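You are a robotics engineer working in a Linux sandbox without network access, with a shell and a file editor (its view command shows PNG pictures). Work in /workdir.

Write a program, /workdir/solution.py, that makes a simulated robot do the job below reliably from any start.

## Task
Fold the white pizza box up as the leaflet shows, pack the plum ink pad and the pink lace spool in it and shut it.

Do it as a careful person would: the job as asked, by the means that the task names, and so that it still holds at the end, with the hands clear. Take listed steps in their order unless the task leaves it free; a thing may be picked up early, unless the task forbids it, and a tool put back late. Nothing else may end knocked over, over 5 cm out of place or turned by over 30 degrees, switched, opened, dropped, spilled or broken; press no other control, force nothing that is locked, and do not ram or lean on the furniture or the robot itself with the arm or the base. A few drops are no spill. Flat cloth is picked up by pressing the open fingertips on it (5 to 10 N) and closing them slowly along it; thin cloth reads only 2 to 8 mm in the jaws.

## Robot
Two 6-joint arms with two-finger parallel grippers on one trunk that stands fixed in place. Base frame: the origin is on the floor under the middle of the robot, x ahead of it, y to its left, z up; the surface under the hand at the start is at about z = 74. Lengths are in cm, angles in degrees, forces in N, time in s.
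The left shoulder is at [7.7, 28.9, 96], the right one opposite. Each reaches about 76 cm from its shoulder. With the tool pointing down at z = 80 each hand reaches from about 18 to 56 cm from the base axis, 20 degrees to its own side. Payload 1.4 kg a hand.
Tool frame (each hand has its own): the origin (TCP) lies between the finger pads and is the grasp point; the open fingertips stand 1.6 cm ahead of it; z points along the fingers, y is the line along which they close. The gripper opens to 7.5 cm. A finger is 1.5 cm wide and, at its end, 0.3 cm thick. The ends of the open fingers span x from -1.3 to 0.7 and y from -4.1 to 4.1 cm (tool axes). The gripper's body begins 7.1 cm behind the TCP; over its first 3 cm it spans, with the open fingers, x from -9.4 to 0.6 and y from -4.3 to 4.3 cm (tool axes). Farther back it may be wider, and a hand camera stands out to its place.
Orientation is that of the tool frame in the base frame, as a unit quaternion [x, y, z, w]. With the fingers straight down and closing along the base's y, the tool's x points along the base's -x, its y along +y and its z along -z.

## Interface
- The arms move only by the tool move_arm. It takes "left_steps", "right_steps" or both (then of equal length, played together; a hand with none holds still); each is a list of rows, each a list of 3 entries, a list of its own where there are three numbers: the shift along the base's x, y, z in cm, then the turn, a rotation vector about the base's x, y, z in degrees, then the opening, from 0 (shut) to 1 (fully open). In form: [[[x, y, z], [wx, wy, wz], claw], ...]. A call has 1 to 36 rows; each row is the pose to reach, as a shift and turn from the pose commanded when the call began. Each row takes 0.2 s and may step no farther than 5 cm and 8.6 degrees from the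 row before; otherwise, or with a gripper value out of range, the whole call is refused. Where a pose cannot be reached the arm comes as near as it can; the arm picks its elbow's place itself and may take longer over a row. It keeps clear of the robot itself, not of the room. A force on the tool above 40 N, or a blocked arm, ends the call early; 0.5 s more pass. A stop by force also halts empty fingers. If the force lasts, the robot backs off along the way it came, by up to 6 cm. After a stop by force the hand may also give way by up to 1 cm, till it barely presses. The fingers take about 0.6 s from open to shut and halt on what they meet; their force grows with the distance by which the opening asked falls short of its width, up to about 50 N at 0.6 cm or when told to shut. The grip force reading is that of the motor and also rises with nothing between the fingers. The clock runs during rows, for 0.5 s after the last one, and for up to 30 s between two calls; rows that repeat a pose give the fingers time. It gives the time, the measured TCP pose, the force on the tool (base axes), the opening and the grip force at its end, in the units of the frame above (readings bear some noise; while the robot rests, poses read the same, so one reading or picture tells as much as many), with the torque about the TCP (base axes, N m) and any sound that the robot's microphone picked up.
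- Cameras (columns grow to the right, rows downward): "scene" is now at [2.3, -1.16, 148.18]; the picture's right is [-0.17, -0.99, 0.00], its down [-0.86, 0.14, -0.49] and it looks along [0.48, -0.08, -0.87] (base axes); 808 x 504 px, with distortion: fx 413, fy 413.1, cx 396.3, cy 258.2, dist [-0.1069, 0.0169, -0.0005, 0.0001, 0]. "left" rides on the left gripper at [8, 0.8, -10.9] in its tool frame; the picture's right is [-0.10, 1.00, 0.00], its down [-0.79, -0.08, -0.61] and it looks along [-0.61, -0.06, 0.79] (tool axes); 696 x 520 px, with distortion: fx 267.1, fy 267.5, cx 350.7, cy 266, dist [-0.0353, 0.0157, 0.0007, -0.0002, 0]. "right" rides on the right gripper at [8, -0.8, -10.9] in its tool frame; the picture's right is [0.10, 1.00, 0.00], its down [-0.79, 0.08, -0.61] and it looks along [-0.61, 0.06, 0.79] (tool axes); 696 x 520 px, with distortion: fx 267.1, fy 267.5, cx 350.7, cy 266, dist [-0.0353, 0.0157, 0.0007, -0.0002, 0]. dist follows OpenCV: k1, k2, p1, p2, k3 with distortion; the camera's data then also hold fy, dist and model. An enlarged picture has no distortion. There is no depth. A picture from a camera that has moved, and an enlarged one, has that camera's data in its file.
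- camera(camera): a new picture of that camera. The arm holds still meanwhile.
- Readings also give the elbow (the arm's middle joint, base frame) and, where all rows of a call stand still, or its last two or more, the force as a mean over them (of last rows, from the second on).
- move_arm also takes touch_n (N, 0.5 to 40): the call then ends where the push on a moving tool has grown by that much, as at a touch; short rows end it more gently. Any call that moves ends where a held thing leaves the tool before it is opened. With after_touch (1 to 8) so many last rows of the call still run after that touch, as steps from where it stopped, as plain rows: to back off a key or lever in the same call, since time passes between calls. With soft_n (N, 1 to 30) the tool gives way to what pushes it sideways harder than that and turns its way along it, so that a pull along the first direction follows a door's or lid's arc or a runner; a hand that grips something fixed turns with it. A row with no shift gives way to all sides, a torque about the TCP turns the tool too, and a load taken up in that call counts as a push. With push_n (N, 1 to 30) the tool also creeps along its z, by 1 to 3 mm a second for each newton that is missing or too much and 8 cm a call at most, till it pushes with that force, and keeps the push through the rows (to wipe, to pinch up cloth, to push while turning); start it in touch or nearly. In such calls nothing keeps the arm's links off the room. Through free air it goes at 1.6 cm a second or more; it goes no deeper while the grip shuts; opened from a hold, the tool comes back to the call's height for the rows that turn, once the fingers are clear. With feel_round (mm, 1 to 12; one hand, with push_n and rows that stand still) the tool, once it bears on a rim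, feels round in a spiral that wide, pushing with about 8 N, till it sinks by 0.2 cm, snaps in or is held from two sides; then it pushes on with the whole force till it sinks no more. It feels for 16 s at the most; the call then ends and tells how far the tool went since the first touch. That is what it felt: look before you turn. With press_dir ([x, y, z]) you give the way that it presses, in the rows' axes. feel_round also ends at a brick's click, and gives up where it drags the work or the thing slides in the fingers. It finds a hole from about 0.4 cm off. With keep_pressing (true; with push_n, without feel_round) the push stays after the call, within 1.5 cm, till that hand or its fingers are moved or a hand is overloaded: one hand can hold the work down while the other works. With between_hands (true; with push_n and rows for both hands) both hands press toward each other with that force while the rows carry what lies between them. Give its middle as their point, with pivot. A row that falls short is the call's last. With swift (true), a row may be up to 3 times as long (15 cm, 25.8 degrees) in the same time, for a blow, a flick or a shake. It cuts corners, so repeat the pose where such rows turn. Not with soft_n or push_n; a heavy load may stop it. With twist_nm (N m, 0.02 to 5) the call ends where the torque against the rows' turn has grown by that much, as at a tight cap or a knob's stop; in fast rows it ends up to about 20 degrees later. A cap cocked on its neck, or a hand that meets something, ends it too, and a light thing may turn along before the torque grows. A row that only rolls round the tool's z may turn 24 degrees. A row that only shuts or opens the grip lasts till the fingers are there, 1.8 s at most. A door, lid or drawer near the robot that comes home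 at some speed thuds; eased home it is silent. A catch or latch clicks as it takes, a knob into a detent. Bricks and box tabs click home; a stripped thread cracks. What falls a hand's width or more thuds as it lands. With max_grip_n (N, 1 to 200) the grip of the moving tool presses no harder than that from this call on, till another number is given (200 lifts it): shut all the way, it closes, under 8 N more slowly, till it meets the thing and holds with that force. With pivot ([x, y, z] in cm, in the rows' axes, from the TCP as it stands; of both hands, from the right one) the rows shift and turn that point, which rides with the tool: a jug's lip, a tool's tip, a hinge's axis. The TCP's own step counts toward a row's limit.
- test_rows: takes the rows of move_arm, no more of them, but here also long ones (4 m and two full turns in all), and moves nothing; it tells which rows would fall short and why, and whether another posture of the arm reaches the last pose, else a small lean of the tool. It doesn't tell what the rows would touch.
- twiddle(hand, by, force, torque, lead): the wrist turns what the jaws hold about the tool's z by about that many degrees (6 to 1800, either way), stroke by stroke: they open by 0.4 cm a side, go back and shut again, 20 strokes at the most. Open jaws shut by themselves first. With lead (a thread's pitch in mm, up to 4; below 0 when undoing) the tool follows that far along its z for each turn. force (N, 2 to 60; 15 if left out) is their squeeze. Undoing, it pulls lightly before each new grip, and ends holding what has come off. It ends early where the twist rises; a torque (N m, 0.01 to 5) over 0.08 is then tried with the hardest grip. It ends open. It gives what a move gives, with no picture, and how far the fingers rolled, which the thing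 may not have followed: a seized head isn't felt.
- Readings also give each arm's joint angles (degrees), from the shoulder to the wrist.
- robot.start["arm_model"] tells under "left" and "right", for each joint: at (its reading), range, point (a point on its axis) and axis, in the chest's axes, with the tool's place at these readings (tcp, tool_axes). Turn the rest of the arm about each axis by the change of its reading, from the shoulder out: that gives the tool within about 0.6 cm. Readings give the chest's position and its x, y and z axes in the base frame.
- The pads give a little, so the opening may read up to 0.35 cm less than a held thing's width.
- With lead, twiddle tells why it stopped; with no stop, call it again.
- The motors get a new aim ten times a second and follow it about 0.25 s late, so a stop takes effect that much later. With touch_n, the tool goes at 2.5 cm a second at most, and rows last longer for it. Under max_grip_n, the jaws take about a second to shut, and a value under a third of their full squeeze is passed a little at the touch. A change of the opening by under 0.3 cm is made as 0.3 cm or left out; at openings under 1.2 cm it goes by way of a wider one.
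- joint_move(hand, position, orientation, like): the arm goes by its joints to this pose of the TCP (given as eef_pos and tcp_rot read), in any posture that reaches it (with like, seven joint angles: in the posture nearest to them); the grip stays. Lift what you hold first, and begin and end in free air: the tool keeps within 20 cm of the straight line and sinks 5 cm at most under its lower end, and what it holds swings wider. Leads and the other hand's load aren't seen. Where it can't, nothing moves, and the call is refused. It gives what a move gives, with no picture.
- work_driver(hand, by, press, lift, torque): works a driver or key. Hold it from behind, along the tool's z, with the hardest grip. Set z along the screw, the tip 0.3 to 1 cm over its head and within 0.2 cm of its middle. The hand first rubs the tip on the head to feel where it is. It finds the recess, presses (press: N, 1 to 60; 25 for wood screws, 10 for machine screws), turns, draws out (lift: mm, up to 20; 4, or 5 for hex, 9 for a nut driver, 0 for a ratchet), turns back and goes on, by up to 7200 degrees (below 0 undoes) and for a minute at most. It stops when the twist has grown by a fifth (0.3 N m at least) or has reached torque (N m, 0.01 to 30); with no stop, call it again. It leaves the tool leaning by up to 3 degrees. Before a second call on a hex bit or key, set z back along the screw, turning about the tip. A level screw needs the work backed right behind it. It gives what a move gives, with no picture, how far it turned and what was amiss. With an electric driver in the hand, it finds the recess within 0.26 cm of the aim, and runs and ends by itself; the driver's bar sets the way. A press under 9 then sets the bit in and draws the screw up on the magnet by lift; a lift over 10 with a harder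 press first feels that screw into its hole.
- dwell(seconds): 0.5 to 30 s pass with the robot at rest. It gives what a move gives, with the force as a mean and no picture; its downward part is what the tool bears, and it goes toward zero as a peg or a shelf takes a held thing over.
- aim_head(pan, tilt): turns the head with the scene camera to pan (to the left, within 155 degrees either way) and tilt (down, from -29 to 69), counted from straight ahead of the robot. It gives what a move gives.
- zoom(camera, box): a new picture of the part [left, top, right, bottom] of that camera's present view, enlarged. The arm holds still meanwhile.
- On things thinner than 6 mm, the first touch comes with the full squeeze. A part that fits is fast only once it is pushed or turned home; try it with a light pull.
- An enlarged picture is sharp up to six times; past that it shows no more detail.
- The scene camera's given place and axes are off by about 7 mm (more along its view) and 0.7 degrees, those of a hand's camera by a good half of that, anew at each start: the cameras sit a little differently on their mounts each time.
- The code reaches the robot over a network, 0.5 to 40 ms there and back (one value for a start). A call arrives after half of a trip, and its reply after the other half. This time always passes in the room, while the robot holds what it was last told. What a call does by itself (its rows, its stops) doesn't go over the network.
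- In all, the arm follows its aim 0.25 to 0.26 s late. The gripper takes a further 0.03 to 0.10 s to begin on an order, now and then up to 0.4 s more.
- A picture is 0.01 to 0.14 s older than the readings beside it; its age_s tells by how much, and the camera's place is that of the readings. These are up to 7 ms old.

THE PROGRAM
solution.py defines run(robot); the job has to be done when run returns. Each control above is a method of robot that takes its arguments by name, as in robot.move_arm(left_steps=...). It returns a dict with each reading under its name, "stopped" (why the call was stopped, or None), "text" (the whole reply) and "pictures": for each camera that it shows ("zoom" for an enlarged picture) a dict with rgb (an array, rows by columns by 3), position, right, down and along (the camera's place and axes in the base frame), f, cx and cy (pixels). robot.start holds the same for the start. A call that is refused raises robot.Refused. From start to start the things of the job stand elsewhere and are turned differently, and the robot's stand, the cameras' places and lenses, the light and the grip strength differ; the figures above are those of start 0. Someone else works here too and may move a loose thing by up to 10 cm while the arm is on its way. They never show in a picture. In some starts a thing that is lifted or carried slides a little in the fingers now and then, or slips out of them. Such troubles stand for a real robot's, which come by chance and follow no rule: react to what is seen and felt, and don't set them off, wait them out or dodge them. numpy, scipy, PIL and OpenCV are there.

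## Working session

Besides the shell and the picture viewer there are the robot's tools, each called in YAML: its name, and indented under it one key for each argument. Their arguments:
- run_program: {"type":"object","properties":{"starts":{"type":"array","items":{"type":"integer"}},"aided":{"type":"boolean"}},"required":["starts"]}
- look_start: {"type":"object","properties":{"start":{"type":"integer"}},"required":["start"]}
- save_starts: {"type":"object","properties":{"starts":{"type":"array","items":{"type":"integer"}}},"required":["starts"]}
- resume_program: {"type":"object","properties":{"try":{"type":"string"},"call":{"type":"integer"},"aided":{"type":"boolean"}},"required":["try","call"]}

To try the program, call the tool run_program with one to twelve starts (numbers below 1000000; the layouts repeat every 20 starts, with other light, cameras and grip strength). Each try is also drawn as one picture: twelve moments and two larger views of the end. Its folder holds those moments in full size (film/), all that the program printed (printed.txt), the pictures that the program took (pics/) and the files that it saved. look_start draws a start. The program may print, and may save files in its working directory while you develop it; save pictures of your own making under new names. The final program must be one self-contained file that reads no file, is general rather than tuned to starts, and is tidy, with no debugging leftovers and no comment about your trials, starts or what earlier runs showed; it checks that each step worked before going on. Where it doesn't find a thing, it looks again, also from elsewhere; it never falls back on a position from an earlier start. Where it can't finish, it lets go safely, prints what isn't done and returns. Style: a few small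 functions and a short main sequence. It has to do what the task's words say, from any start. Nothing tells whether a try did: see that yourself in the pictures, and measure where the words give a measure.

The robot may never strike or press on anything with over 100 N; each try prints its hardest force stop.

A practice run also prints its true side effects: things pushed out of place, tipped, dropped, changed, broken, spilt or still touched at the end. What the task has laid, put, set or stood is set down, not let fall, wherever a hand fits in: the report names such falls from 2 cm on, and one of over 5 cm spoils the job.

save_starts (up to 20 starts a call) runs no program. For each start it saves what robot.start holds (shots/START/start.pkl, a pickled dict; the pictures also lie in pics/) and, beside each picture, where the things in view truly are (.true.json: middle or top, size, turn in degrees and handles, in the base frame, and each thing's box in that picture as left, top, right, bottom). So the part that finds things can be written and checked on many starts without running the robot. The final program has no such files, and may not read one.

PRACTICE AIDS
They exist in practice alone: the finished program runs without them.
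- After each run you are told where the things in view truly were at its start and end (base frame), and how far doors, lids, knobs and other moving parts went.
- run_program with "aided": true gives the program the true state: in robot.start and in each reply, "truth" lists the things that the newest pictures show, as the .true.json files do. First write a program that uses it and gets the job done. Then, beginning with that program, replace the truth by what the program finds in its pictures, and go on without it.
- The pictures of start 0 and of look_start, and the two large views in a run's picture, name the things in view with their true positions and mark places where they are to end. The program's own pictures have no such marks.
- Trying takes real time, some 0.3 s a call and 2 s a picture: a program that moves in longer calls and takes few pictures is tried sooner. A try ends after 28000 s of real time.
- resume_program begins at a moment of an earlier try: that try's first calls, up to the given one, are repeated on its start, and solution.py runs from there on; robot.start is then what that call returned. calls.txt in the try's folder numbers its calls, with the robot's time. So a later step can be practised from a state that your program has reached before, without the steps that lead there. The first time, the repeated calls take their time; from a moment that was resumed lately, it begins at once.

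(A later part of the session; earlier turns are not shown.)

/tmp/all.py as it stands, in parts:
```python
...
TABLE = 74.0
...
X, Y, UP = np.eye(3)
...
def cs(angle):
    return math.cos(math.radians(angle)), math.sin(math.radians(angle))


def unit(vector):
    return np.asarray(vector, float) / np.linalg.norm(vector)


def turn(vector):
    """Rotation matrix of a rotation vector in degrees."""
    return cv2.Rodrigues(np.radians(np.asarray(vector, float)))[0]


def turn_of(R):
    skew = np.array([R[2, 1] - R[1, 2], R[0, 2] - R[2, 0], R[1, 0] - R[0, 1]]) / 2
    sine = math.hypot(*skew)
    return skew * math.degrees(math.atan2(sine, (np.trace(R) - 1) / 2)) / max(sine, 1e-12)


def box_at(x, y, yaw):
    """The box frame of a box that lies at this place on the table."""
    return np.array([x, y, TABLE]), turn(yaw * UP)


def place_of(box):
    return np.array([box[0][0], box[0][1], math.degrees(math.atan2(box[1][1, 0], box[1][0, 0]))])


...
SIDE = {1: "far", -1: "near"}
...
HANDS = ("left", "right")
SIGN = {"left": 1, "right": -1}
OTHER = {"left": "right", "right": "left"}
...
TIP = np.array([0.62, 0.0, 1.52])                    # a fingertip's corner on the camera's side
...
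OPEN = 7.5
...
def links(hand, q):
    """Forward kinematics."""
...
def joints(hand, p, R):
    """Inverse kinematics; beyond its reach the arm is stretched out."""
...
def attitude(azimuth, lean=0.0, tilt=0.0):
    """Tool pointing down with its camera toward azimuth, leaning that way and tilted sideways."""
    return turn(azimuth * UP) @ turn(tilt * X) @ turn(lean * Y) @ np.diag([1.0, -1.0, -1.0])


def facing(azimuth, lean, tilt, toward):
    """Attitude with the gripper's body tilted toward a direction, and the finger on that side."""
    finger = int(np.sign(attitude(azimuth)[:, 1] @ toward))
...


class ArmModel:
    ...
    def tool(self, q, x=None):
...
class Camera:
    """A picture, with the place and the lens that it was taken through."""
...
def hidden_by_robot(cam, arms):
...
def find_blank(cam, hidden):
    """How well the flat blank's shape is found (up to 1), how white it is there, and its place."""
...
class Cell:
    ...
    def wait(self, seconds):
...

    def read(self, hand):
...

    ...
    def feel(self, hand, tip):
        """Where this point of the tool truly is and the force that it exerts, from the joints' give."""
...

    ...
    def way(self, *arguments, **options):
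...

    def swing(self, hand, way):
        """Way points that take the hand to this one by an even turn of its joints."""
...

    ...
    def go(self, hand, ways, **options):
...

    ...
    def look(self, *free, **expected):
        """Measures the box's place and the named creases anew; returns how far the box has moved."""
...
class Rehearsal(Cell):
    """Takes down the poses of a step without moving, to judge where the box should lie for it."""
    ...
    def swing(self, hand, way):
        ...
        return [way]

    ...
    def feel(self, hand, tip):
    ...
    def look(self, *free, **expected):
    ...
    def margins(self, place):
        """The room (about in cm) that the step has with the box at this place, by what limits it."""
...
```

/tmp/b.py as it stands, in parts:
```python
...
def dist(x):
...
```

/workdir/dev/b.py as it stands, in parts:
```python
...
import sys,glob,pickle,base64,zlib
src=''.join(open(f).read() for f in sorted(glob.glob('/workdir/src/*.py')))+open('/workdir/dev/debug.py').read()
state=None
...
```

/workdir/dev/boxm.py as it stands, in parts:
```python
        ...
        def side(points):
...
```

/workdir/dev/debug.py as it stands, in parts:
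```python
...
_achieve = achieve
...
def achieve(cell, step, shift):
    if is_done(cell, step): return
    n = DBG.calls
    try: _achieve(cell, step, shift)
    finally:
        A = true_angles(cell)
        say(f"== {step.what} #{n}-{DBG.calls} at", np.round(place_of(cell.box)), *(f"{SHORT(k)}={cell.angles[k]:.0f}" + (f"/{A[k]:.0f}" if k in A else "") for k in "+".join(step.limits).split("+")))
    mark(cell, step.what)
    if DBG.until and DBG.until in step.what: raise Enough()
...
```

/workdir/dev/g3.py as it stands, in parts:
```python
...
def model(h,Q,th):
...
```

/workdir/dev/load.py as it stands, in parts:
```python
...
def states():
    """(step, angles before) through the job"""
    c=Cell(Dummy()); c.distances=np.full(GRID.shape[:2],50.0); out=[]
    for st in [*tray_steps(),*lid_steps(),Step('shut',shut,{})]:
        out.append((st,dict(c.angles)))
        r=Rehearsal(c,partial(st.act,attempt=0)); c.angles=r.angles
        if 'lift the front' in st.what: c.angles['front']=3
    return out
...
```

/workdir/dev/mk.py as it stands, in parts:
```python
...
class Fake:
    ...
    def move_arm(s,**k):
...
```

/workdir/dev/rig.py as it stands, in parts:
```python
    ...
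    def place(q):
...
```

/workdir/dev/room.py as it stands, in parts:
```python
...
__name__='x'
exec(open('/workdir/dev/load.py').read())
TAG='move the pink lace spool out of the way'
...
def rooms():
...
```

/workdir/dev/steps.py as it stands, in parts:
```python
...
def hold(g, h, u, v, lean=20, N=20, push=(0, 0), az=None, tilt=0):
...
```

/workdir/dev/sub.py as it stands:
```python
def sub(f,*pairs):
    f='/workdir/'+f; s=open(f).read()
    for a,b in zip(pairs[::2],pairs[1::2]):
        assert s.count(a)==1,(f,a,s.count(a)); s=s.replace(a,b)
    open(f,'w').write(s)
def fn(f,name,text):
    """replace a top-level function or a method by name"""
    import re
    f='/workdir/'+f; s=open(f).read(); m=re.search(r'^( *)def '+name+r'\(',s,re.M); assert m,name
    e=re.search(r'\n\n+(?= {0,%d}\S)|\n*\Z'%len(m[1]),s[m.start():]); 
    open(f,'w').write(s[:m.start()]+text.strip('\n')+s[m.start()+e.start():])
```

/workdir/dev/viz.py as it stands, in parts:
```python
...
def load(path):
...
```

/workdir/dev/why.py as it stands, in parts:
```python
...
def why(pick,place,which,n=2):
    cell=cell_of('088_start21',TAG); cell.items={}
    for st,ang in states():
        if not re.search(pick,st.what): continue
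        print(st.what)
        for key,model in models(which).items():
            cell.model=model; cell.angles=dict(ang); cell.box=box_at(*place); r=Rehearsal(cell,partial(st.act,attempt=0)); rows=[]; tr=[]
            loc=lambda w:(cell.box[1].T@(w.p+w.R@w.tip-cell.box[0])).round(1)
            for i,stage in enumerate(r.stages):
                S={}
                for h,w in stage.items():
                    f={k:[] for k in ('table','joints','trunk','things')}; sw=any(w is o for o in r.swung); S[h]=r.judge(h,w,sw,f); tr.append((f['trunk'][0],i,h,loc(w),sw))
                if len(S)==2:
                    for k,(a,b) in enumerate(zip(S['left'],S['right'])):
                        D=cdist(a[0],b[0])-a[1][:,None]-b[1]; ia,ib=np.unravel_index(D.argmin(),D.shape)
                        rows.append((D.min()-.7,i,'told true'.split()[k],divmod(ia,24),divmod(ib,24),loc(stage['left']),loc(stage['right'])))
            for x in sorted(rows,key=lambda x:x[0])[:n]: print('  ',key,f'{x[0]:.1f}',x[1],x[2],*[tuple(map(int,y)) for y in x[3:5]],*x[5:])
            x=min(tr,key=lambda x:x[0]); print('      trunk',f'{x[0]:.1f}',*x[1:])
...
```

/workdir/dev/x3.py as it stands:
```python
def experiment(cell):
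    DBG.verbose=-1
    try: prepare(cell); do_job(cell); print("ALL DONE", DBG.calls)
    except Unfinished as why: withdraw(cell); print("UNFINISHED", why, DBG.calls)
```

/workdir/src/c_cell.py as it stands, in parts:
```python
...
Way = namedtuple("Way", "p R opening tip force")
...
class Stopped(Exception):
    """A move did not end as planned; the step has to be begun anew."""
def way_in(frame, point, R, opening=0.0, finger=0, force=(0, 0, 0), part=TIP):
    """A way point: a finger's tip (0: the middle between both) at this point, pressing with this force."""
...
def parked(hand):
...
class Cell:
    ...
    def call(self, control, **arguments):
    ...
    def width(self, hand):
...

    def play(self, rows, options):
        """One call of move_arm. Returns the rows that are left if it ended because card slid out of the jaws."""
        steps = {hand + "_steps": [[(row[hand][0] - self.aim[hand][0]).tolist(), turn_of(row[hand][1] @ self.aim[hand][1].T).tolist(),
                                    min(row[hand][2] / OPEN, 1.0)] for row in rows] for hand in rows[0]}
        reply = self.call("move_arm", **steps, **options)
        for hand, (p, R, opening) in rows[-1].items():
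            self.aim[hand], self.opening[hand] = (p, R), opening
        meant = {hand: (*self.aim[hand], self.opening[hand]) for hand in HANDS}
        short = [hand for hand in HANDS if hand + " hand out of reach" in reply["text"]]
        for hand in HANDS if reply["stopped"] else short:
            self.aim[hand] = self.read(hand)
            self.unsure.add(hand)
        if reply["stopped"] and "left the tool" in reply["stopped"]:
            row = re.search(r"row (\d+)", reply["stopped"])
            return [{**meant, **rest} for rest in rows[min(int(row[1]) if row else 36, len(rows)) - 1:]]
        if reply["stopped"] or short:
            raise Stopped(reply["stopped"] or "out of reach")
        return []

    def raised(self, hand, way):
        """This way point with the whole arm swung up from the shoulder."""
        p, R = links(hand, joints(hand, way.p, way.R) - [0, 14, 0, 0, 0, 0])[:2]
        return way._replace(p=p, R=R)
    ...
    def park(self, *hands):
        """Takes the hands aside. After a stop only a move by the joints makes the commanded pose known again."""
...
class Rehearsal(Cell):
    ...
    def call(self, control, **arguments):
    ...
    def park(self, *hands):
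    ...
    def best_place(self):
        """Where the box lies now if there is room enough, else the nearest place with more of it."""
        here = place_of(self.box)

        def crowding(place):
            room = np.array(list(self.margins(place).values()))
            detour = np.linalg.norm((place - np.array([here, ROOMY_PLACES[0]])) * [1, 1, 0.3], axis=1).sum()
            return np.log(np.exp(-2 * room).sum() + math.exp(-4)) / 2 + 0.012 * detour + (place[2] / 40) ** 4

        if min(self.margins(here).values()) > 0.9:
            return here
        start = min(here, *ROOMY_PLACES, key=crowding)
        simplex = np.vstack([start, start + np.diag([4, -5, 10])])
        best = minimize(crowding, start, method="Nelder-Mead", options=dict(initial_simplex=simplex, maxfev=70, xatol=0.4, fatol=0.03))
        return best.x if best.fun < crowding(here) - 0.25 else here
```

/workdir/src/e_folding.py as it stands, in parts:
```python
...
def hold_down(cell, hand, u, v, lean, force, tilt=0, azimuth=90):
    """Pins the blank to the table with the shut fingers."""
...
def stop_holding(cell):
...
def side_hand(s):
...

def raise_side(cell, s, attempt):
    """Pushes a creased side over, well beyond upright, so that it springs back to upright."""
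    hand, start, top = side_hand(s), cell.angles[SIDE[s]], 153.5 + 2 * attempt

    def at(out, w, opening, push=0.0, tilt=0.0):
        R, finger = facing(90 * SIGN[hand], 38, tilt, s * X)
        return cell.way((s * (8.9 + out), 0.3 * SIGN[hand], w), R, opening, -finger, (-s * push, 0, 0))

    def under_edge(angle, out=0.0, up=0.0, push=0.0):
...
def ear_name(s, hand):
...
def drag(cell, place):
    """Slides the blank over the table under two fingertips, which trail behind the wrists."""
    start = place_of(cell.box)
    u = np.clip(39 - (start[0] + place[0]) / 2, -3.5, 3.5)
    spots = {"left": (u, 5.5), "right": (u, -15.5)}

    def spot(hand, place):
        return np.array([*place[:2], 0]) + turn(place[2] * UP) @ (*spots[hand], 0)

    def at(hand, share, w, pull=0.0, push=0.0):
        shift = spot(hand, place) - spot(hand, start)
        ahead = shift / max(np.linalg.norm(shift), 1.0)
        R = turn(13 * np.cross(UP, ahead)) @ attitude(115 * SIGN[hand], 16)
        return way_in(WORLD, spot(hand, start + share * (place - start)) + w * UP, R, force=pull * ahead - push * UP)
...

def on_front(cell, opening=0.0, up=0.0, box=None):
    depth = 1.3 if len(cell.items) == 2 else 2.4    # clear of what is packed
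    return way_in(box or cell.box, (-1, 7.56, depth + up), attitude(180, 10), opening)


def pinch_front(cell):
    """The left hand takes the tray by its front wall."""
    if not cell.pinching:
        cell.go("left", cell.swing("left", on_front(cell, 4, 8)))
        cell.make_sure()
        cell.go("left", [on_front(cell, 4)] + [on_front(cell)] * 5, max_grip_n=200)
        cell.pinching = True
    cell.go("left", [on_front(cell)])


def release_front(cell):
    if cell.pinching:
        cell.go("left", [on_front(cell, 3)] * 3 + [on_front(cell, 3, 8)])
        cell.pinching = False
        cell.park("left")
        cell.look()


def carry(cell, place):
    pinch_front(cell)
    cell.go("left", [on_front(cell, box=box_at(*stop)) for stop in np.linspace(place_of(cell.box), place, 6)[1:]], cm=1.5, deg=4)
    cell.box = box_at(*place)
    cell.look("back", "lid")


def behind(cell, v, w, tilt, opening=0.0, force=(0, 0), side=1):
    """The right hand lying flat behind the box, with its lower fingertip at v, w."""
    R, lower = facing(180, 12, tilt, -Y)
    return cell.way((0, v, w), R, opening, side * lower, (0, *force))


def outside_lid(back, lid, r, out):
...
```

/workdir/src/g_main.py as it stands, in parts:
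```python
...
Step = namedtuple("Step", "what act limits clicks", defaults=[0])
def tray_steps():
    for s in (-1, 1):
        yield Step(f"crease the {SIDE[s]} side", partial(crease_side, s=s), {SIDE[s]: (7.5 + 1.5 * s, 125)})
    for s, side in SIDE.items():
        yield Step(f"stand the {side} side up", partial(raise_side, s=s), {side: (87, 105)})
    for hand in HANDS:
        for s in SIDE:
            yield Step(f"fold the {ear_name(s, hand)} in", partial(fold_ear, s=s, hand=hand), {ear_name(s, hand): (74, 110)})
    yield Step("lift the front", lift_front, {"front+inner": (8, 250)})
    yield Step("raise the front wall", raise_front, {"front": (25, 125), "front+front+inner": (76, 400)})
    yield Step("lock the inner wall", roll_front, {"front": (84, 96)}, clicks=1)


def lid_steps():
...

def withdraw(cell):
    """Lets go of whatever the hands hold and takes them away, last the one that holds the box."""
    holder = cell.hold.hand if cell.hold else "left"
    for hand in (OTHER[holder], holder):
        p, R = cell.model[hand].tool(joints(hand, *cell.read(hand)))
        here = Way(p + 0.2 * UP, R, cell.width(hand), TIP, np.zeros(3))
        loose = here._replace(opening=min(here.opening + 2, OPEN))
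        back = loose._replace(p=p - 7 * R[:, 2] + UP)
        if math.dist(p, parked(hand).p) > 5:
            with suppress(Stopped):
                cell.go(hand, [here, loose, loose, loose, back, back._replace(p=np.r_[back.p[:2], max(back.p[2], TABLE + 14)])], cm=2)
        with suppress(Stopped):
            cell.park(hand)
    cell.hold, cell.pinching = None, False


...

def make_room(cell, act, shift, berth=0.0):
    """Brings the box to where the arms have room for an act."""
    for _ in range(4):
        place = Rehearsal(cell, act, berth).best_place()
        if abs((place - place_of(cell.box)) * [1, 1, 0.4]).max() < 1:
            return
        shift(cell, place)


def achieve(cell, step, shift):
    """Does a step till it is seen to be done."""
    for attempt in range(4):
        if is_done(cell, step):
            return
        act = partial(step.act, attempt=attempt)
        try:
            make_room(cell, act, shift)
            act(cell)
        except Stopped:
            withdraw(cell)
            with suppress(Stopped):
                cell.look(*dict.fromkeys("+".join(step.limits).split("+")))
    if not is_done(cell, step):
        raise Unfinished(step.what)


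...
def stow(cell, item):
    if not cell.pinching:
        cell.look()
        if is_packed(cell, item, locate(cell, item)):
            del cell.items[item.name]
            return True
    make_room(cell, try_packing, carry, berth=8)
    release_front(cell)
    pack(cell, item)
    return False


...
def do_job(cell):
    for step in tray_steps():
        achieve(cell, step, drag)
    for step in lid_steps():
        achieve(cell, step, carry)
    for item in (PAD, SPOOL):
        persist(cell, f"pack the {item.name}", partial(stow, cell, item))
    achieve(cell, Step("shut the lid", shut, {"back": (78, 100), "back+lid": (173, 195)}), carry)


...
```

```bash
cd /workdir && cat > /tmp/e.py <<'E'
exec(open('/workdir/dev/sub.py').read())
fn('src/e_folding.py','raise_side','''
def beside(cell, s, out, w, opening, push=0.0, tilt=0.0):
    """The inner fingertip of a side's hand, so far out from that side's foot and so high."""
    hand = side_hand(s)
    R, finger = facing(90 * SIGN[hand], 38, tilt, s * X)
    return cell.way((s * (8.9 + out), 0.3 * SIGN[hand], w), R, opening, -finger, (-s * push, 0, 0))


def under_edge(cell, s, angle, out=0.0, up=0.0, push=0.0):
    """The fingertip below a side's edge, as far below as the table lets it at the start."""
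    c, n = cs(angle)
    below = min(4.8 * cs(cell.angles[SIDE[s]])[1] - 0.15, 1.6)
    return beside(cell, s, 4.8 * c + 0.14 * n + 0.3 * below + out, 4.8 * n - below + up, np.interp(angle, (30, 80), (0, 3)), push)


def bend_side(cell, s, attempt):
    """Bends a creased side till a fingertip fits well under it."""
    hand, start, at = side_hand(s), cell.angles[SIDE[s]], partial(under_edge, cell, s)
    hold_down(cell, OTHER[hand], -1.6 * s, 0, 38, (5 * s, 0, -19), tilt=10)
    cell.go(hand, cell.swing(hand, at(start, 0.9, 7)) + [at(start, 0.9, 2.5)])
    cell.go(hand, [at(start, 0.9), at(start, push=3), *(at(angle, push=9.5 + attempt) for angle in np.linspace(start + 4, 62, 8))], cm=1)
    cell.wait(4)
    cell.go(hand, [at(52, push=3), at(38), at(28, 1), at(28, 1, 7)], cm=1)
    stop_holding(cell)
    cell.look(**{SIDE[s]: 28})


def raise_side(cell, s, attempt):
    """Pushes a side over, well beyond upright, so that it springs back to upright."""
    hand, start, top, at = side_hand(s), cell.angles[SIDE[s]], 153.5 + 2 * attempt, partial(under_edge, cell, s)

    def on_face(angle):
        c, n = cs(angle - 2)
        return beside(cell, s, 3.9 * c, 0.14 + 3.9 * n, 3, tilt=np.interp(angle, (92, 135), (0, 14)))

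    hold_down(cell, OTHER[hand], -4 * s, 0, 38, (2.5 * s, 0, -19), tilt=10)
    cell.go(hand, cell.swing(hand, at(start, 0.7, 7)) + [at(start, 0.7, 2.5)])
    cell.go(hand, [at(start, 0.7), *(at(angle, push=min(1 + (angle - start) / 6, 5)) for angle in np.linspace(start, 90, 9))], cm=1)
    for _ in range(22):    # the arm is too soft to follow the arc blindly
        tip, force = cell.feel(hand, on_face(90).tip)
        u, _, w = (tip - cell.box[0]) @ cell.box[1]
        angle = math.degrees(math.atan2(w - 0.14, s * u - 8.9)) + 2
        if angle > top - 1.5 or np.linalg.norm(force) > 21:
            break
        force = cell.box[1] @ (force @ cell.box[1] * [1, 0, 1])
        cell.go(hand, [on_face(min(angle + np.interp(angle, (125, 140), (12, 5)), top))._replace(force=force)], cm=0.6)
    cell.wait(8)
    cell.go(hand, [on_face(angle) for angle in np.linspace(top - 12, 90, 5)] + [at(84, 0.8, 0.7), at(84, 0.8, 6)], cm=1.5)
    stop_holding(cell)
    cell.look(**{SIDE[s]: 92, ear_name(s, "left"): -30, ear_name(s, "right"): -30})
''')
sub('src/g_main.py','''    for s, side in SIDE.items():
        yield Step(f"stand''','''    for s, side in SIDE.items():
        yield Step(f"bend the {side} side", partial(bend_side, s=s), {side: (22, 125)})
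        yield Step(f"stand''')
sub('dev/load.py','''        out.append((st,dict(c.angles)))''','''        if 'bend the near' in st.what: continue
        out.append((st,dict(c.angles)))''','''        if 'lift the front' in st.what''','''        if 'crease the far' in st.what: c.angles['near']=32
        if 'lift the front' in st.what''')
E
python3 /tmp/e.py; python3 dev/why.py "stand|bend" 36 4 0 21,24,26
time (python3 dev/room.py "side" "far table" 21,22,23,24,26,28 > /tmp/o1 & python3 dev/room.py side "near" 21,22,23,24,26,28 > /tmp/o2; wait); cat /tmp/o1 /tmp/o2
```

```text
bend the far side
   21 4.8 9 told (0, 22) (0, 9) [11.6  0.3  3.1] [-1.6  0.   0.2]
   21 6.6 8 told (0, 1) (0, 9) [13.6  0.3  0.9] [-1.6  0.   0.2]
      trunk 9.0 4 right [-1.6  0.   0.2] False
   24 3.5 9 told (0, 22) (0, 9) [11.6  0.3  3.1] [-1.6  0.   0.2]
   24 5.2 8 told (0, 1) (0, 9) [13.6  0.3  0.9] [-1.6  0.   0.2]
      trunk 11.2 4 right [-1.6  0.   0.2] False
   26 1.2 9 told (0, 22) (0, 9) [11.6  0.3  3.1] [-1.6  0.   0.2]
   26 2.9 8 told (0, 1) (0, 9) [13.6  0.3  0.9] [-1.6  0.   0.2]
      trunk 11.5 4 right [-1.6  0.   0.2] False
stand the far side up
   21 5.6 9 told (0, 22) (0, 9) [8.9 0.3 4. ] [-4.   0.   0.2]
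   21 5.7 10 told (0, 22) (0, 9) [8.1 0.3 3.9] [-4.   0.   0.2]
      trunk 5.8 4 right [-4.   0.   0.2] False
   24 4.2 10 told (0, 22) (0, 9) [8.1 0.3 3.9] [-4.   0.   0.2]
   24 4.2 9 told (0, 22) (0, 9) [8.9 0.3 4. ] [-4.   0.   0.2]
      trunk 8.0 4 right [-4.   0.   0.2] False
   26 2.0 9 told (0, 22) (0, 9) [8.9 0.3 4. ] [-4.   0.   0.2]
   26 2.0 10 told (0, 22) (0, 9) [8.1 0.3 3.9] [-4.   0.   0.2]
      trunk 8.3 4 right [-4.   0.   0.2] False
stand the near side up
   21 3.4 14 told (0, 20) (0, 19) [ 4.  -0.   0.2] [-5.5 -0.3  2. ]
   21 3.8 13 told (0, 23) (0, 19) [ 4.  -0.   0.2] [-6.1 -0.3  2.8]
      trunk -1.6 6 right [-14.2  -0.3   3.4] False
   24 3.1 14 told (0, 23) (0, 19) [ 4.  -0.   0.2] [-5.5 -0.3  2. ]
   24 3.4 13 told (0, 23) (0, 19) [ 4.  -0.   0.2] [-6.1 -0.3  2.8]
      trunk 0.3 6 right [-14.2  -0.3   3.4] False
   26 1.4 14 told (0, 23) (0, 20) [ 4.  -0.   0.2] [-5.5 -0.3  2. ]
   26 1.9 13 told (0, 22) (0, 21) [ 4.  -0.   0.2] [-6.1 -0.3  2.8]
      trunk 0.3 6 right [-14.2  -0.3   3.4] False
far table 21,22,23,24,26,28
   crease the near side    44 11 10                   |43 10 15                   |43 10 17                   |43 10 15                   |48 6 27                    |42 4 23                    
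   crease the far side     =                          |=                          |=                          |=                          |44 6 13                    |=                          
   bend the far side       =                          |=                          |=                          |=                          |40 9 -15                   |=                          
   stand the far side up   =                          |=                          |=                          |=                          |=                          |=                          
   stand the near side up  =                          |=                          |=                          |=                          |=                          |=                          
near leaflet 21,22,23,24,26,28
   crease the near side    =                          |=                          |=                          |=                          |= ar1.1                    |=                          
   crease the far side     =                          |=                          |=                          |=                          |=                          |=                          
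   bend the far side       =                          |=                          |=                          |=                          |30 6 -11                   |=                          
   stand the far side up   =                          |=                          |=                          |=                          |=                          |=                          
   stand the near side up  40 7 -1                    |39 7 -1                    |38 6 3                     |38 6 3                     |40 13 -10                  |38 6 3                     
real	0m31.967s
user	0m54.104s
sys	0m0.193s
```

```bash
cd /workdir && python3 dev/why.py "crease" 43 10 15 21,26; python3 - <<'E'
import sys; sys.argv=['x']
exec(open('/workdir/dev/room.py').read())
name,cell,start=next(rooms()); st,ang=states()[0]; cell.angles=ang; cell.box=box_at(*start)
r=Rehearsal(cell,partial(st.act,attempt=0)); print(cell.table_edge)
for p in ((48,6,27),(43,10,15),(42,10,5),(42,6,15),(44,6,20),(41,3,20),(45,14,10)): print(p,{k:round(v,1) for k,v in r.margins(np.array(p,float)).items()})
E
```

```text
crease the near side
   21 2.4 16 told (0, 19) (0, 7) [ 7.8 -4.  14.9] [-9.7 -4.   0.2]
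   21 3.2 15 told (0, 20) (0, 9) [ 8.6 -4.  14. ] [-9.7 -4.   0.2]
      trunk 10.9 4 right [-9.7 -4.   0.2] False
   26 0.8 16 told (0, 19) (0, 7) [ 7.8 -4.  14.9] [-9.7 -4.   0.2]
   26 1.5 15 told (0, 19) (0, 7) [ 8.6 -4.  14. ] [-9.7 -4.   0.2]
      trunk 13.2 3 right [-9.7 -4.   0.2] False
crease the far side
   21 3.5 15 told (0, 12) (0, 22) [ 9.7 -4.   0.2] [-5.7 -4.  15.9]
   21 3.8 14 told (0, 12) (0, 22) [ 9.7 -4.   0.2] [-6.6 -4.  15.1]
      trunk 10.7 6 right [-14.2  -4.    1.6] False
   26 2.6 13 told (0, 1) (0, 19) [ 9.7 -4.   0.2] [-9.  -4.  12.3]
   26 2.6 15 told (0, 11) (0, 23) [ 9.7 -4.   0.2] [-5.7 -4.  15.9]
      trunk 12.4 6 right [-14.2  -4.    1.6] False
33.5
(48, 6, 27) {'table': np.float64(2.0), 'things': np.float32(7.9), 'joints': np.float64(2.5), 'trunk': np.float64(19.4), 'arms': np.float64(2.7)}
(43, 10, 15) {'table': np.float64(2.0), 'things': np.float32(16.0), 'joints': np.float64(5.4), 'trunk': np.float64(13.2), 'arms': np.float64(0.8)}
(42, 10, 5) {'table': np.float64(-0.1), 'things': np.float32(20.5), 'joints': np.float64(4.3), 'trunk': np.float64(10.3), 'arms': np.float64(1.1)}
(42, 6, 15) {'table': np.float64(1.0), 'things': np.float32(16.9), 'joints': np.float64(5.5), 'trunk': np.float64(12.2), 'arms': np.float64(0.6)}
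(44, 6, 20) {'table': np.float64(2.0), 'things': np.float32(13.5), 'joints': np.float64(4.9), 'trunk': np.float64(14.7), 'arms': np.float64(1.1)}
(41, 3, 20) {'table': np.float64(0.6), 'things': np.float32(16.2), 'joints': np.float64(6.1), 'trunk': np.float64(11.7), 'arms': np.float64(1.2)}
(45, 14, 10) {'table': np.float64(2.0), 'things': np.float32(16.0), 'joints': np.float64(2.7), 'trunk': np.float64(14.2), 'arms': np.float64(1.1)}
```

```bash
cd /workdir && cat > /tmp/e.py <<'E'
exec(open('/workdir/dev/sub.py').read())
sub('src/c_cell.py','''np.log(np.exp(-2 * room).sum() + math.exp(-4)) / 2 + 0.012 * detour + (place[2] / 40) ** 4''','''np.log(np.exp(-2 * room).sum() + 0.4) / 2 + 0.008 * detour + (place[2] / 45) ** 4''',
'crowding(here) - 0.25 else here','crowding(here) - 0.1 else here','fatol=0.03','fatol=0.01')
fn('src/c_cell.py','play','''
    def play(self, rows, options):
        """One call of move_arm. Returns the rows that are left if it ended because card slid out of the jaws."""
        steps = {hand + "_steps": [[(row[hand][0] - self.aim[hand][0]).tolist(), turn_of(row[hand][1] @ self.aim[hand][1].T).tolist(),
                                    min(row[hand][2] / OPEN, 1.0)] for row in rows] for hand in rows[0]}
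        reply = self.call("move_arm", **steps, **options)
        short = re.search(r"out of reach.*?row (\\d+)", reply["text"])
        for row in rows[:int(short[1]) - 1] if short else rows:
            self.aim.update({hand: goal[:2] for hand, goal in row.items()})
        self.opening.update({hand: goal[2] for hand, goal in rows[-1].items()})
        meant = {hand: (*self.aim[hand], self.opening[hand]) for hand in HANDS}
        if reply["stopped"]:
            self.aim = {hand: self.read(hand) for hand in HANDS}
        if reply["stopped"] or short:
            self.unsure = set(HANDS)
        if reply["stopped"] and "left the tool" in reply["stopped"]:
            row = re.search(r"row (\\d+)", reply["stopped"])
            return [{**meant, **rest} for rest in rows[min(int(row[1]) if row else 36, len(rows)) - 1:]]
        if reply["stopped"] or short:
            raise Stopped(reply["stopped"] or "out of reach")
        return []
''')
fn('src/g_main.py','withdraw','''
def back_off(cell, hand, aside):
    """Eases the hand, opens it a little and draws it back, so far aside from the other hand."""
    p, R = cell.model[hand].tool(joints(hand, *cell.read(hand)))
    here = Way(p + 0.2 * UP + aside * unit((p - cell.read(OTHER[hand])[0]) * [1, 1, 0]), R, cell.width(hand), TIP, np.zeros(3))
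    loose = here._replace(opening=min(here.opening + 2, OPEN))
    back = loose._replace(p=here.p - 7 * R[:, 2] + UP)
    if math.dist(p, parked(hand).p) > 5:
        cell.go(hand, [here, loose, loose, loose, back] + [cell.raised(hand, back)] * int(back.p[2] < TABLE + 12), cm=2)


def withdraw(cell):
    """Lets go of whatever the hands hold and takes them away, last the one that holds the box."""
    holder = cell.hold.hand if cell.hold else "left"
    for hand in (OTHER[holder], holder):
        for aside in (0, 3):
            with suppress(Stopped):
                back_off(cell, hand, aside)
            with suppress(Stopped):
                cell.park(hand)
                break
    cell.hold, cell.pinching = None, False
''')
sub('src/e_folding.py','''    u = np.clip(39 - (start[0] + place[0]) / 2, -3.5, 3.5)
    spots = {"left": (u, 5.5), "right": (u, -15.5)}
''','''    x, _, yaw = (start + place) / 2
    spots = {hand: (np.clip(39 - x + v * cs(yaw)[1], -6, 6), v) for hand, v in (("left", 5.5), ("right", -15.5))}
''')
fn('src/e_folding.py','on_front','''
def on_wall(cell, opening=0.0, up=0.0, box=None):
    """The left hand astride the front wall or, till that is locked, astride the far side."""
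    if not cell.clicks:
        R = turn((90 - cell.angles["far"]) * Y)
        return way_in(box or cell.box, 8.65 * X + (2.6 + up) * R[:, 2], R @ attitude(90, 10), opening)
    depth = 1.3 if len(cell.items) == 2 else 2.4    # clear of what is packed
    return way_in(box or cell.box, (-1, 7.56, depth + up), attitude(180, 10), opening)
''')
fn('src/e_folding.py','carry','''
def carry(cell, place):
    """Takes the box to a place by one of its walls, or drags it there if none stands yet."""
    if cell.angles["far"] < 75:
        return drag(cell, place)
    pinch_front(cell)
    cell.go("left", [on_front(cell, box=box_at(*stop)) for stop in np.linspace(place_of(cell.box), place, 6)[1:]], cm=1.5, deg=4)
    cell.box = box_at(*place)
    if cell.clicks:
        cell.look("back", "lid")
    else:
        release_front(cell)
''')
for f in ('e_folding','f_packing','g_main'):
    s=open(f'/workdir/src/{f}.py').read()
    s=s.replace('on_front(','on_wall(').replace('pinch_front(','pinch_wall(').replace('release_front(','release_wall(')
    open(f'/workdir/src/{f}.py','w').write(s)
sub('src/e_folding.py','''    """The left hand takes the tray by its front wall."""
''','')
sub('src/g_main.py','def make_room(cell, act, shift, berth=0.0):','def make_room(cell, act, berth=0.0):','        shift(cell, place)','        carry(cell, place)',
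'def achieve(cell, step, shift):','def achieve(cell, step):','make_room(cell, act, shift)','make_room(cell, act)','make_room(cell, try_packing, carry, berth=8)','make_room(cell, try_packing, berth=8)',
'''    for step in tray_steps():
        achieve(cell, step, drag)
    for step in lid_steps():
        achieve(cell, step, carry)
''','''    for step in (*tray_steps(), *lid_steps()):
        achieve(cell, step)
''','(173, 195)}), carry)','(173, 195)}))')
sub('dev/debug.py','def achieve(cell, step, shift):','def achieve(cell, step):','_achieve(cell, step, shift)','_achieve(cell, step)')
sub('dev/load.py',"        r=Rehearsal(c,partial","        c.clicks=2*('front' in c.angles and c.angles['front']>85); r=Rehearsal(c,partial")
sub('dev/room.py',"cell.angles=dict(ang); cell.box","cell.angles=dict(ang); cell.clicks=2*(ang['front']>85); cell.box")
sub('dev/why.py',"cell.angles=dict(ang); cell.box","cell.angles=dict(ang); cell.clicks=2*(ang['front']>85); cell.box")
E
python3 /tmp/e.py;time (python3 dev/room.py . "far table" 21,23,26,28 > /tmp/o1 & python3 dev/room.py . "near" 21,23,26,28 > /tmp/o2; wait); cat /tmp/o1 /tmp/o2
```

```text
far table 21,23,26,28
   crease the near side    44 9 9                     |43 10 14                   |44 12 8                    |43 11 16                   
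   crease the far side     =                          |=                          |=                          |=                          
   bend the far side       =                          |=                          |40 9 -9                    |=                          
   stand the far side up   =                          |=                          |=                          |=                          
   stand the near side up  =                          |=                          |=                          |=                          
   fold the far front ear  =                          |=                          |=                          |=                          
   fold the near front ea  =                          |=                          |=                          |=                          
   fold the far back ear   41 7 1                     |40 4 1                     |40 5 -4                    |40 1 1                     
   fold the near back ear  =                          |=                          |=                          |=                          
   lift the front          =                          |=                          |=                          |=                          
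   raise the front wall    =                          |=                          |=                          |=                          
   lock the inner wall     =                          |=                          |=                          |=                          
   raise the back wall     =                          |=                          |=                          |40 5 -2                    
   fold the near wing in   45 12 -4                   |45 10 -6                   |44 10 -7                   |43 10 -5                   
   fold the far wing in    41 10 -13                  |41 9 -14                   |40 10 -16                  |40 9 -18                   
   fold the flap in        40 7 -3                    |40 7 -3                    |41 6 -7                    |40 7 -2                    
   shut                    =                          |=                          |=                          |=                          
near leaflet 21,23,26,28
   crease the near side    =                          |=                          |= ar1.1                    |=                          
   crease the far side     =                          |=                          |=                          |=                          
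   bend the far side       =                          |=                          |32 4 -5                    |=                          
   stand the far side up   =                          |=                          |=                          |=                          
   stand the near side up  40 6 0                     |39 6 3                     |39 7 -2                    |38 6 3                     
   fold the far front ear  37 6 5                     |38 6 6                     |37 7 4                     |37 6 6                     
   fold the near front ea  =                          |=                          |=                          |=                          
   fold the far back ear   =                          |=                          |=                          |36 5 1                     
   fold the near back ear  =                          |=                          |=                          |=                          
   lift the front          =                          |=                          |=                          |=                          
   raise the front wall    =                          |=                          |=                          |=                          
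   lock the inner wall     =                          |=                          |=                          |=                          
   raise the back wall     39 6 -0                    |= jo1.2                    |39 7 -1                    |= jo0.9                    
   fold the near wing in   41 16 -4                   |41 12 -1                   |41 13 -2                   |40 11 -2                   
   fold the far wing in    39 12 -10                  |38 10 -11                  |38 11 -14                  |37 10 -14                  
   fold the flap in        39 8 -3                    |39 7 -2                    |39 7 -5                    |39 7 -2                    
   shut                    =                          |=                          |=                          |=                          
real	1m23.115s
user	2m14.320s
sys	0m0.358s
```

```bash
cd /workdir && python3 dev/b.py x3.py && cat > /tmp/t.py <<'E'
__name__='x'
exec(open('/workdir/dev/load.py').read())
for d in sorted(glob.glob('/workdir/shots/*/start.pkl'))[:40:3]+['/workdir/shots/101/start.pkl','/workdir/shots/114/start.pkl']:
    st=pickle.load(open(d,'rb')); cam=Camera(st['pictures']['scene'])
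    arms=[links(h,joints(h,np.array(st[h+'_eef_pos']),Rotation.from_quat(st[h+'_tcp_rot']).as_matrix())) for h in HANDS]
    t=time.time(); f=find_blank(cam,hidden_by_robot(cam,arms)); print(d[15:19],round(f[0],2),f[1],np.array(f[2]),round(time.time()-t,1))
E
python3 /tmp/t.py
```

```text
0/st 0.77 0.94 [39.5  4.5  6. ] 0.7
100/ 0.9 1.0 [43.5  4.   3. ] 0.6
103/ 0.73 1.0 [35.5 -3.   6. ] 0.7
106/ 0.94 1.0 [51.  12.5 12. ] 0.7
109/ 0.78 0.94 [38.  -7.5 -6. ] 0.6
111/ 0.85 1.0 [42.5 14.5 -9. ] 0.6
114/ 0.62 1.0 [27.  4. 18.] 0.6
117/ 0.81 0.94 [37.5  5.5 -3. ] 0.9
12/s 0.56 0.94 [42.5  2.5  9. ] 0.4
15/s 0.72 0.94 [27.5  3.5 18. ] 0.5
18/s 0.83 1.06 [ 36.   7. -21.] 1.4
3/st 0.83 0.94 [34.  -2.5  6. ] 0.4
6/st 0.6 1.0 [52. 13.  9.] 0.8
9/st 0.68 0.88 [36.5 -6.  -6. ] 1.0
101/ 0.8 0.88 [31.5 -2.  21. ] 1.3
114/ 0.62 1.0 [27.  4. 18.] 0.5
```

run_program:
  starts: [26,30]
  aided: true

```text
start 26: the program ran to its end; ended at 701 s after 309 calls; force stops 0; side effects: none; picture: runs/089_start26/film.png
truly, at the start (base frame, cm): white pizza box middle [51.2, 12.3, 74.1], turned -169.0 degrees; plum ink pad middle [57.1, 42.5, 74.8], turned -116.0 degrees; white pizza box inside top [51.2, 12.2, 74.3], turned -169.0 degrees; pink lace spool middle [50.6, -30.6, 74.9], turned -113.0 degrees; white pizza box right front ear middle [38.3, 20.5, 74.1], turned to -0.0 degrees (shut 90.0, open 0.0); white pizza box right side middle [40.3, 10.2, 74.1], turned to 0.0 degrees (shut 90.0, open 0.0); white pizza box wall top middle [48.6, 25.2, 74.1], turned to -0.0 degrees (shut 90.0, open 0.0); white pizza box front wall middle [49.1, 22.5, 74.1], turned to -0.0 degrees (shut 90.0, open 0.0); white pizza box inner wall middle [48.1, 27.8, 74.1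], turned to 0.0 degrees (shut 90.0, open 0.0); white pizza box right back ear middle [42.3, 0.1, 74.1], turned to 0.0 degrees (shut 90.0, open 0.0); white pizza box left front ear middle [59.9, 24.8, 74.1], turned to -0.0 degrees (shut 90.0, open 0.0); white pizza box back wall middle [53.2, 2.2, 74.1], turned to -0.0 degrees (shut 90.0, open 0.0); white pizza box left side middle [62.0, 14.5, 74.1], turned to 0.0 degrees (shut 90.0, open 0.0); white pizza box right lid wing middle [45.3, -9.7, 74.1], turned to 0.0 degrees (shut 90.0, open 0.0); white pizza box left back ear middle [64.0, 4.4, 74.1], turned to 0.0 degrees (shut 90.0, open 0.0); white pizza box lid middle [55.1, -7.4, 74.1], turned to 0.0 degrees (shut 90.0, open 0.0)
truly, at the end (base frame, cm): white pizza box middle [39.8, 5.5, 74.1], turned 172.0 degrees; plum ink pad middle [57.1, 42.5, 74.8], turned -116.0 degrees; white pizza box inside top [39.8, 5.3, 74.3], turned 172.0 degrees; pink lace spool middle [50.6, -30.6, 74.9], turned -113.0 degrees; white pizza box lid flap middle [35.8, -23.7, 74.5], turned to 0.2 degrees (shut 90.0, open 0.0); white pizza box right front ear middle [31.7, 17.2, 76.3], turned to -0.0 degrees (shut 90.0, open 0.0); white pizza box inner wall middle [42.0, 21.1, 74.2], turned to -0.0 degrees (shut 90.0, open 0.0); white pizza box wall top middle [41.6, 18.5, 74.2], turned to -0.0 degrees (shut 90.0, open 0.0); white pizza box front wall middle [41.2, 15.7, 74.2], turned to 0.1 degrees (shut 90.0, open 0.0); white pizza box lid middle [37.0, -14.4, 74.4], turned to -0.8 degrees (shut 90.0, open 0.0); white pizza box right lid wing middle [27.1, -13.3, 74.4], turned to 0.6 degrees (shut 90.0, open 0.0); white pizza box left lid wing middle [46.9, -16.1, 74.4], turned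 to 1.3 degrees (shut 90.0, open 0.0); white pizza box left front ear middle [51.5, 13.7, 76.7], turned to -42.8 degrees (shut 90.0, open 0.0); white pizza box right side middle [30.2, 6.8, 76.3], turned to 64.7 degrees (shut 90.0, open 0.0); white pizza box right back ear middle [28.8, -3.3, 76.3], turned to -1.3 degrees (shut 90.0, open 0.0); white pizza box back wall middle [38.4, -4.7, 74.2], turned to 1.6 degrees (shut 90.0, open 0.0)
truly, parts that move: white pizza box right front ear turns from 90 (shut) to 0 (open) degrees: -0 at the start, -0 to -0 on the way, -0 at the end; white pizza box right side turns from 90 (shut) to 0 (open) degrees: 0 at the start, 0 to 122.7 on the way, 64.7 at the end; white pizza box wall top turns from 90 (shut) to 0 (open) degrees: -0 at the start, -0 to -0 on the way, -0 at the end; white pizza box front wall turns from 90 (shut) to 0 (open) degrees: -0 at the start, -0 to 1.1 on the way, 0.1 at the end; white pizza box inner wall turns from 90 (shut) to 0 (open) degrees: 0 at the start, 0 to 0 on the way, -0 at the end; white pizza box right back ear turns from 90 (shut) to 0 (open) degrees: 0 at the start, -1.4 to 0.6 on the way, -1.3 at the end; white pizza box left front ear turns from 90 (shut) to 0 (open) degrees: -0 at the start, -76.2 to 0.1 on the way, -42.8 at the end; white pizza box back wall turns from 90 (shut) to 0 (open) degrees: -0 at the start, -0 to 19.8 on the way, 1.6 at the end
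UNFINISHED stand the near side up 309

start 30: the program ran to its end; ended at 1581 s after 612 calls; force stops 0; side effects: none; picture: runs/089_start30/film.png
truly, at the start (base frame, cm): white pizza box middle [28.1, 0.2, 74.1], turned -177.0 degrees; plum ink pad middle [35.9, 26.4, 74.8], turned -66.0 degrees; white pizza box inside top [28.1, 0.0, 74.3], turned -177.0 degrees; pink lace spool middle [32.1, -37.6, 74.9], turned -82.0 degrees; white pizza box front wall middle [27.6, 10.5, 74.1], turned to -0.0 degrees (shut 90.0, open 0.0); white pizza box wall top middle [27.4, 13.2, 74.1], turned to -0.0 degrees (shut 90.0, open 0.0); white pizza box left front ear middle [38.6, 11.2, 74.1], turned to -0.0 degrees (shut 90.0, open 0.0); white pizza box inner wall middle [27.3, 15.9, 74.1], turned to 0.0 degrees (shut 90.0, open 0.0); white pizza box left side middle [39.2, 0.7, 74.1], turned to 0.0 degrees (shut 90.0, open 0.0); white pizza box back wall middle [28.7, -10.2, 74.1], turned to -0.0 degrees (shut 90.0, open 0.0); white pizza box lid middle [29.2, -19.9, 74.1], turned to 0.0 degrees (shut 90.0, open 0.0); white pizza box left back ear middle [39.7, -9.5, 74.1], turned to 0.0 degrees (shut 90.0, open 0.0); white pizza box right front ear middle [16.5, 10.1, 74.1], turned to -0.0 degrees (shut 90.0, open 0.0); white pizza box left lid wing middle [39.2, -19.7, 74.1], turned to 0.0 degrees (shut 90.0, open 0.0); white pizza box right back ear middle [17.6, -10.7, 74.1], turned to 0.0 degrees (shut 90.0, open 0.0); white pizza box right side middle [17.1, -0.4, 74.1], turned to 0.0 degrees (shut 90.0, open 0.0)
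truly, at the end (base frame, cm): white pizza box middle [38.4, 7.5, 74.1], turned -172.0 degrees; plum ink pad middle [40.8, 10.4, 75.1], turned -82.0 degrees; white pizza box inside top [38.4, 7.4, 74.3], turned -172.0 degrees; white pizza box wall top middle [37.4, 15.1, 79.0], turned to 88.5 degrees (shut 90.0, open 0.0); pink t-shirt middle [51.5, 50.7, 76.2], its own corners (two of the hem, then the upper outer ends) [[53.8, 45.6, 74.3], [50.9, 51.1, 74.2], [57.7, 53.9, 74.1], [40.0, 46.3, 74.1]], the middle of its top edge [48.0, 55.2, 74.2], 22% lying open; white pizza box front wall middle [37.4, 15.4, 76.6], turned to 89.4 degrees (shut 90.0, open 0.0); white pizza box inner wall middle [37.5, 14.7, 76.6], turned to 90.6 degrees (shut 90.0, open 0.0); white pizza box lid flap middle [37.5, 14.2, 76.3], turned to 84.7 degrees (shut 90.0, open 0.0); white pizza box lid middle [38.5, 6.8, 78.6], turned to 95.0 degrees (shut 90.0, open 0.0); white pizza box right side middle [29.9, 6.4, 76.6], turned to 91.5 degrees (shut 90.0, open 0.0); white pizza box right lid wing middle [30.3, 6.0, 76.8], turned to 89.3 degrees (shut 90.0, open 0.0); white pizza box left side middle [46.9, 8.7, 76.6], turned to 91.5 degrees (shut 90.0, open 0.0); white pizza box left lid wing middle [46.6, 8.1, 76.8], turned to 88.9 degrees (shut 90.0, open 0.0)
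truly, parts that move: white pizza box front wall turns from 90 (shut) to 0 (open) degrees: -0 at the start, -2.1 to 91.5 on the way, 89.4 at the end; white pizza box wall top turns from 90 (shut) to 0 (open) degrees: -0 at the start, -0.1 to 97.8 on the way, 88.5 at the end; white pizza box left front ear turns from 90 (shut) to 0 (open) degrees: -0 at the start, -70.8 to 152.6 on the way, 89.6 at the end; white pizza box inner wall turns from 90 (shut) to 0 (open) degrees: 0 at the start, 0 to 109.1 on the way, 90.6 at the end; white pizza box left side turns from 90 (shut) to 0 (open) degrees: 0 at the start, 0 to 158.4 on the way, 91.5 at the end; white pizza box back wall turns from 90 (shut) to 0 (open) degrees: -0 at the start, -1.4 to 90.6 on the way, 87.5 at the end; white pizza box lid turns from 90 (shut) to 0 (open) degrees: 0 at the start, -0.4 to 95 on the way, 95 at the end; white pizza box left back ear turns from 90 (shut) to 0 (open) degrees: 0 at the start, -70.7 to 152 on the way, 89.5 at the end
UNFINISHED shut the lid 612
```

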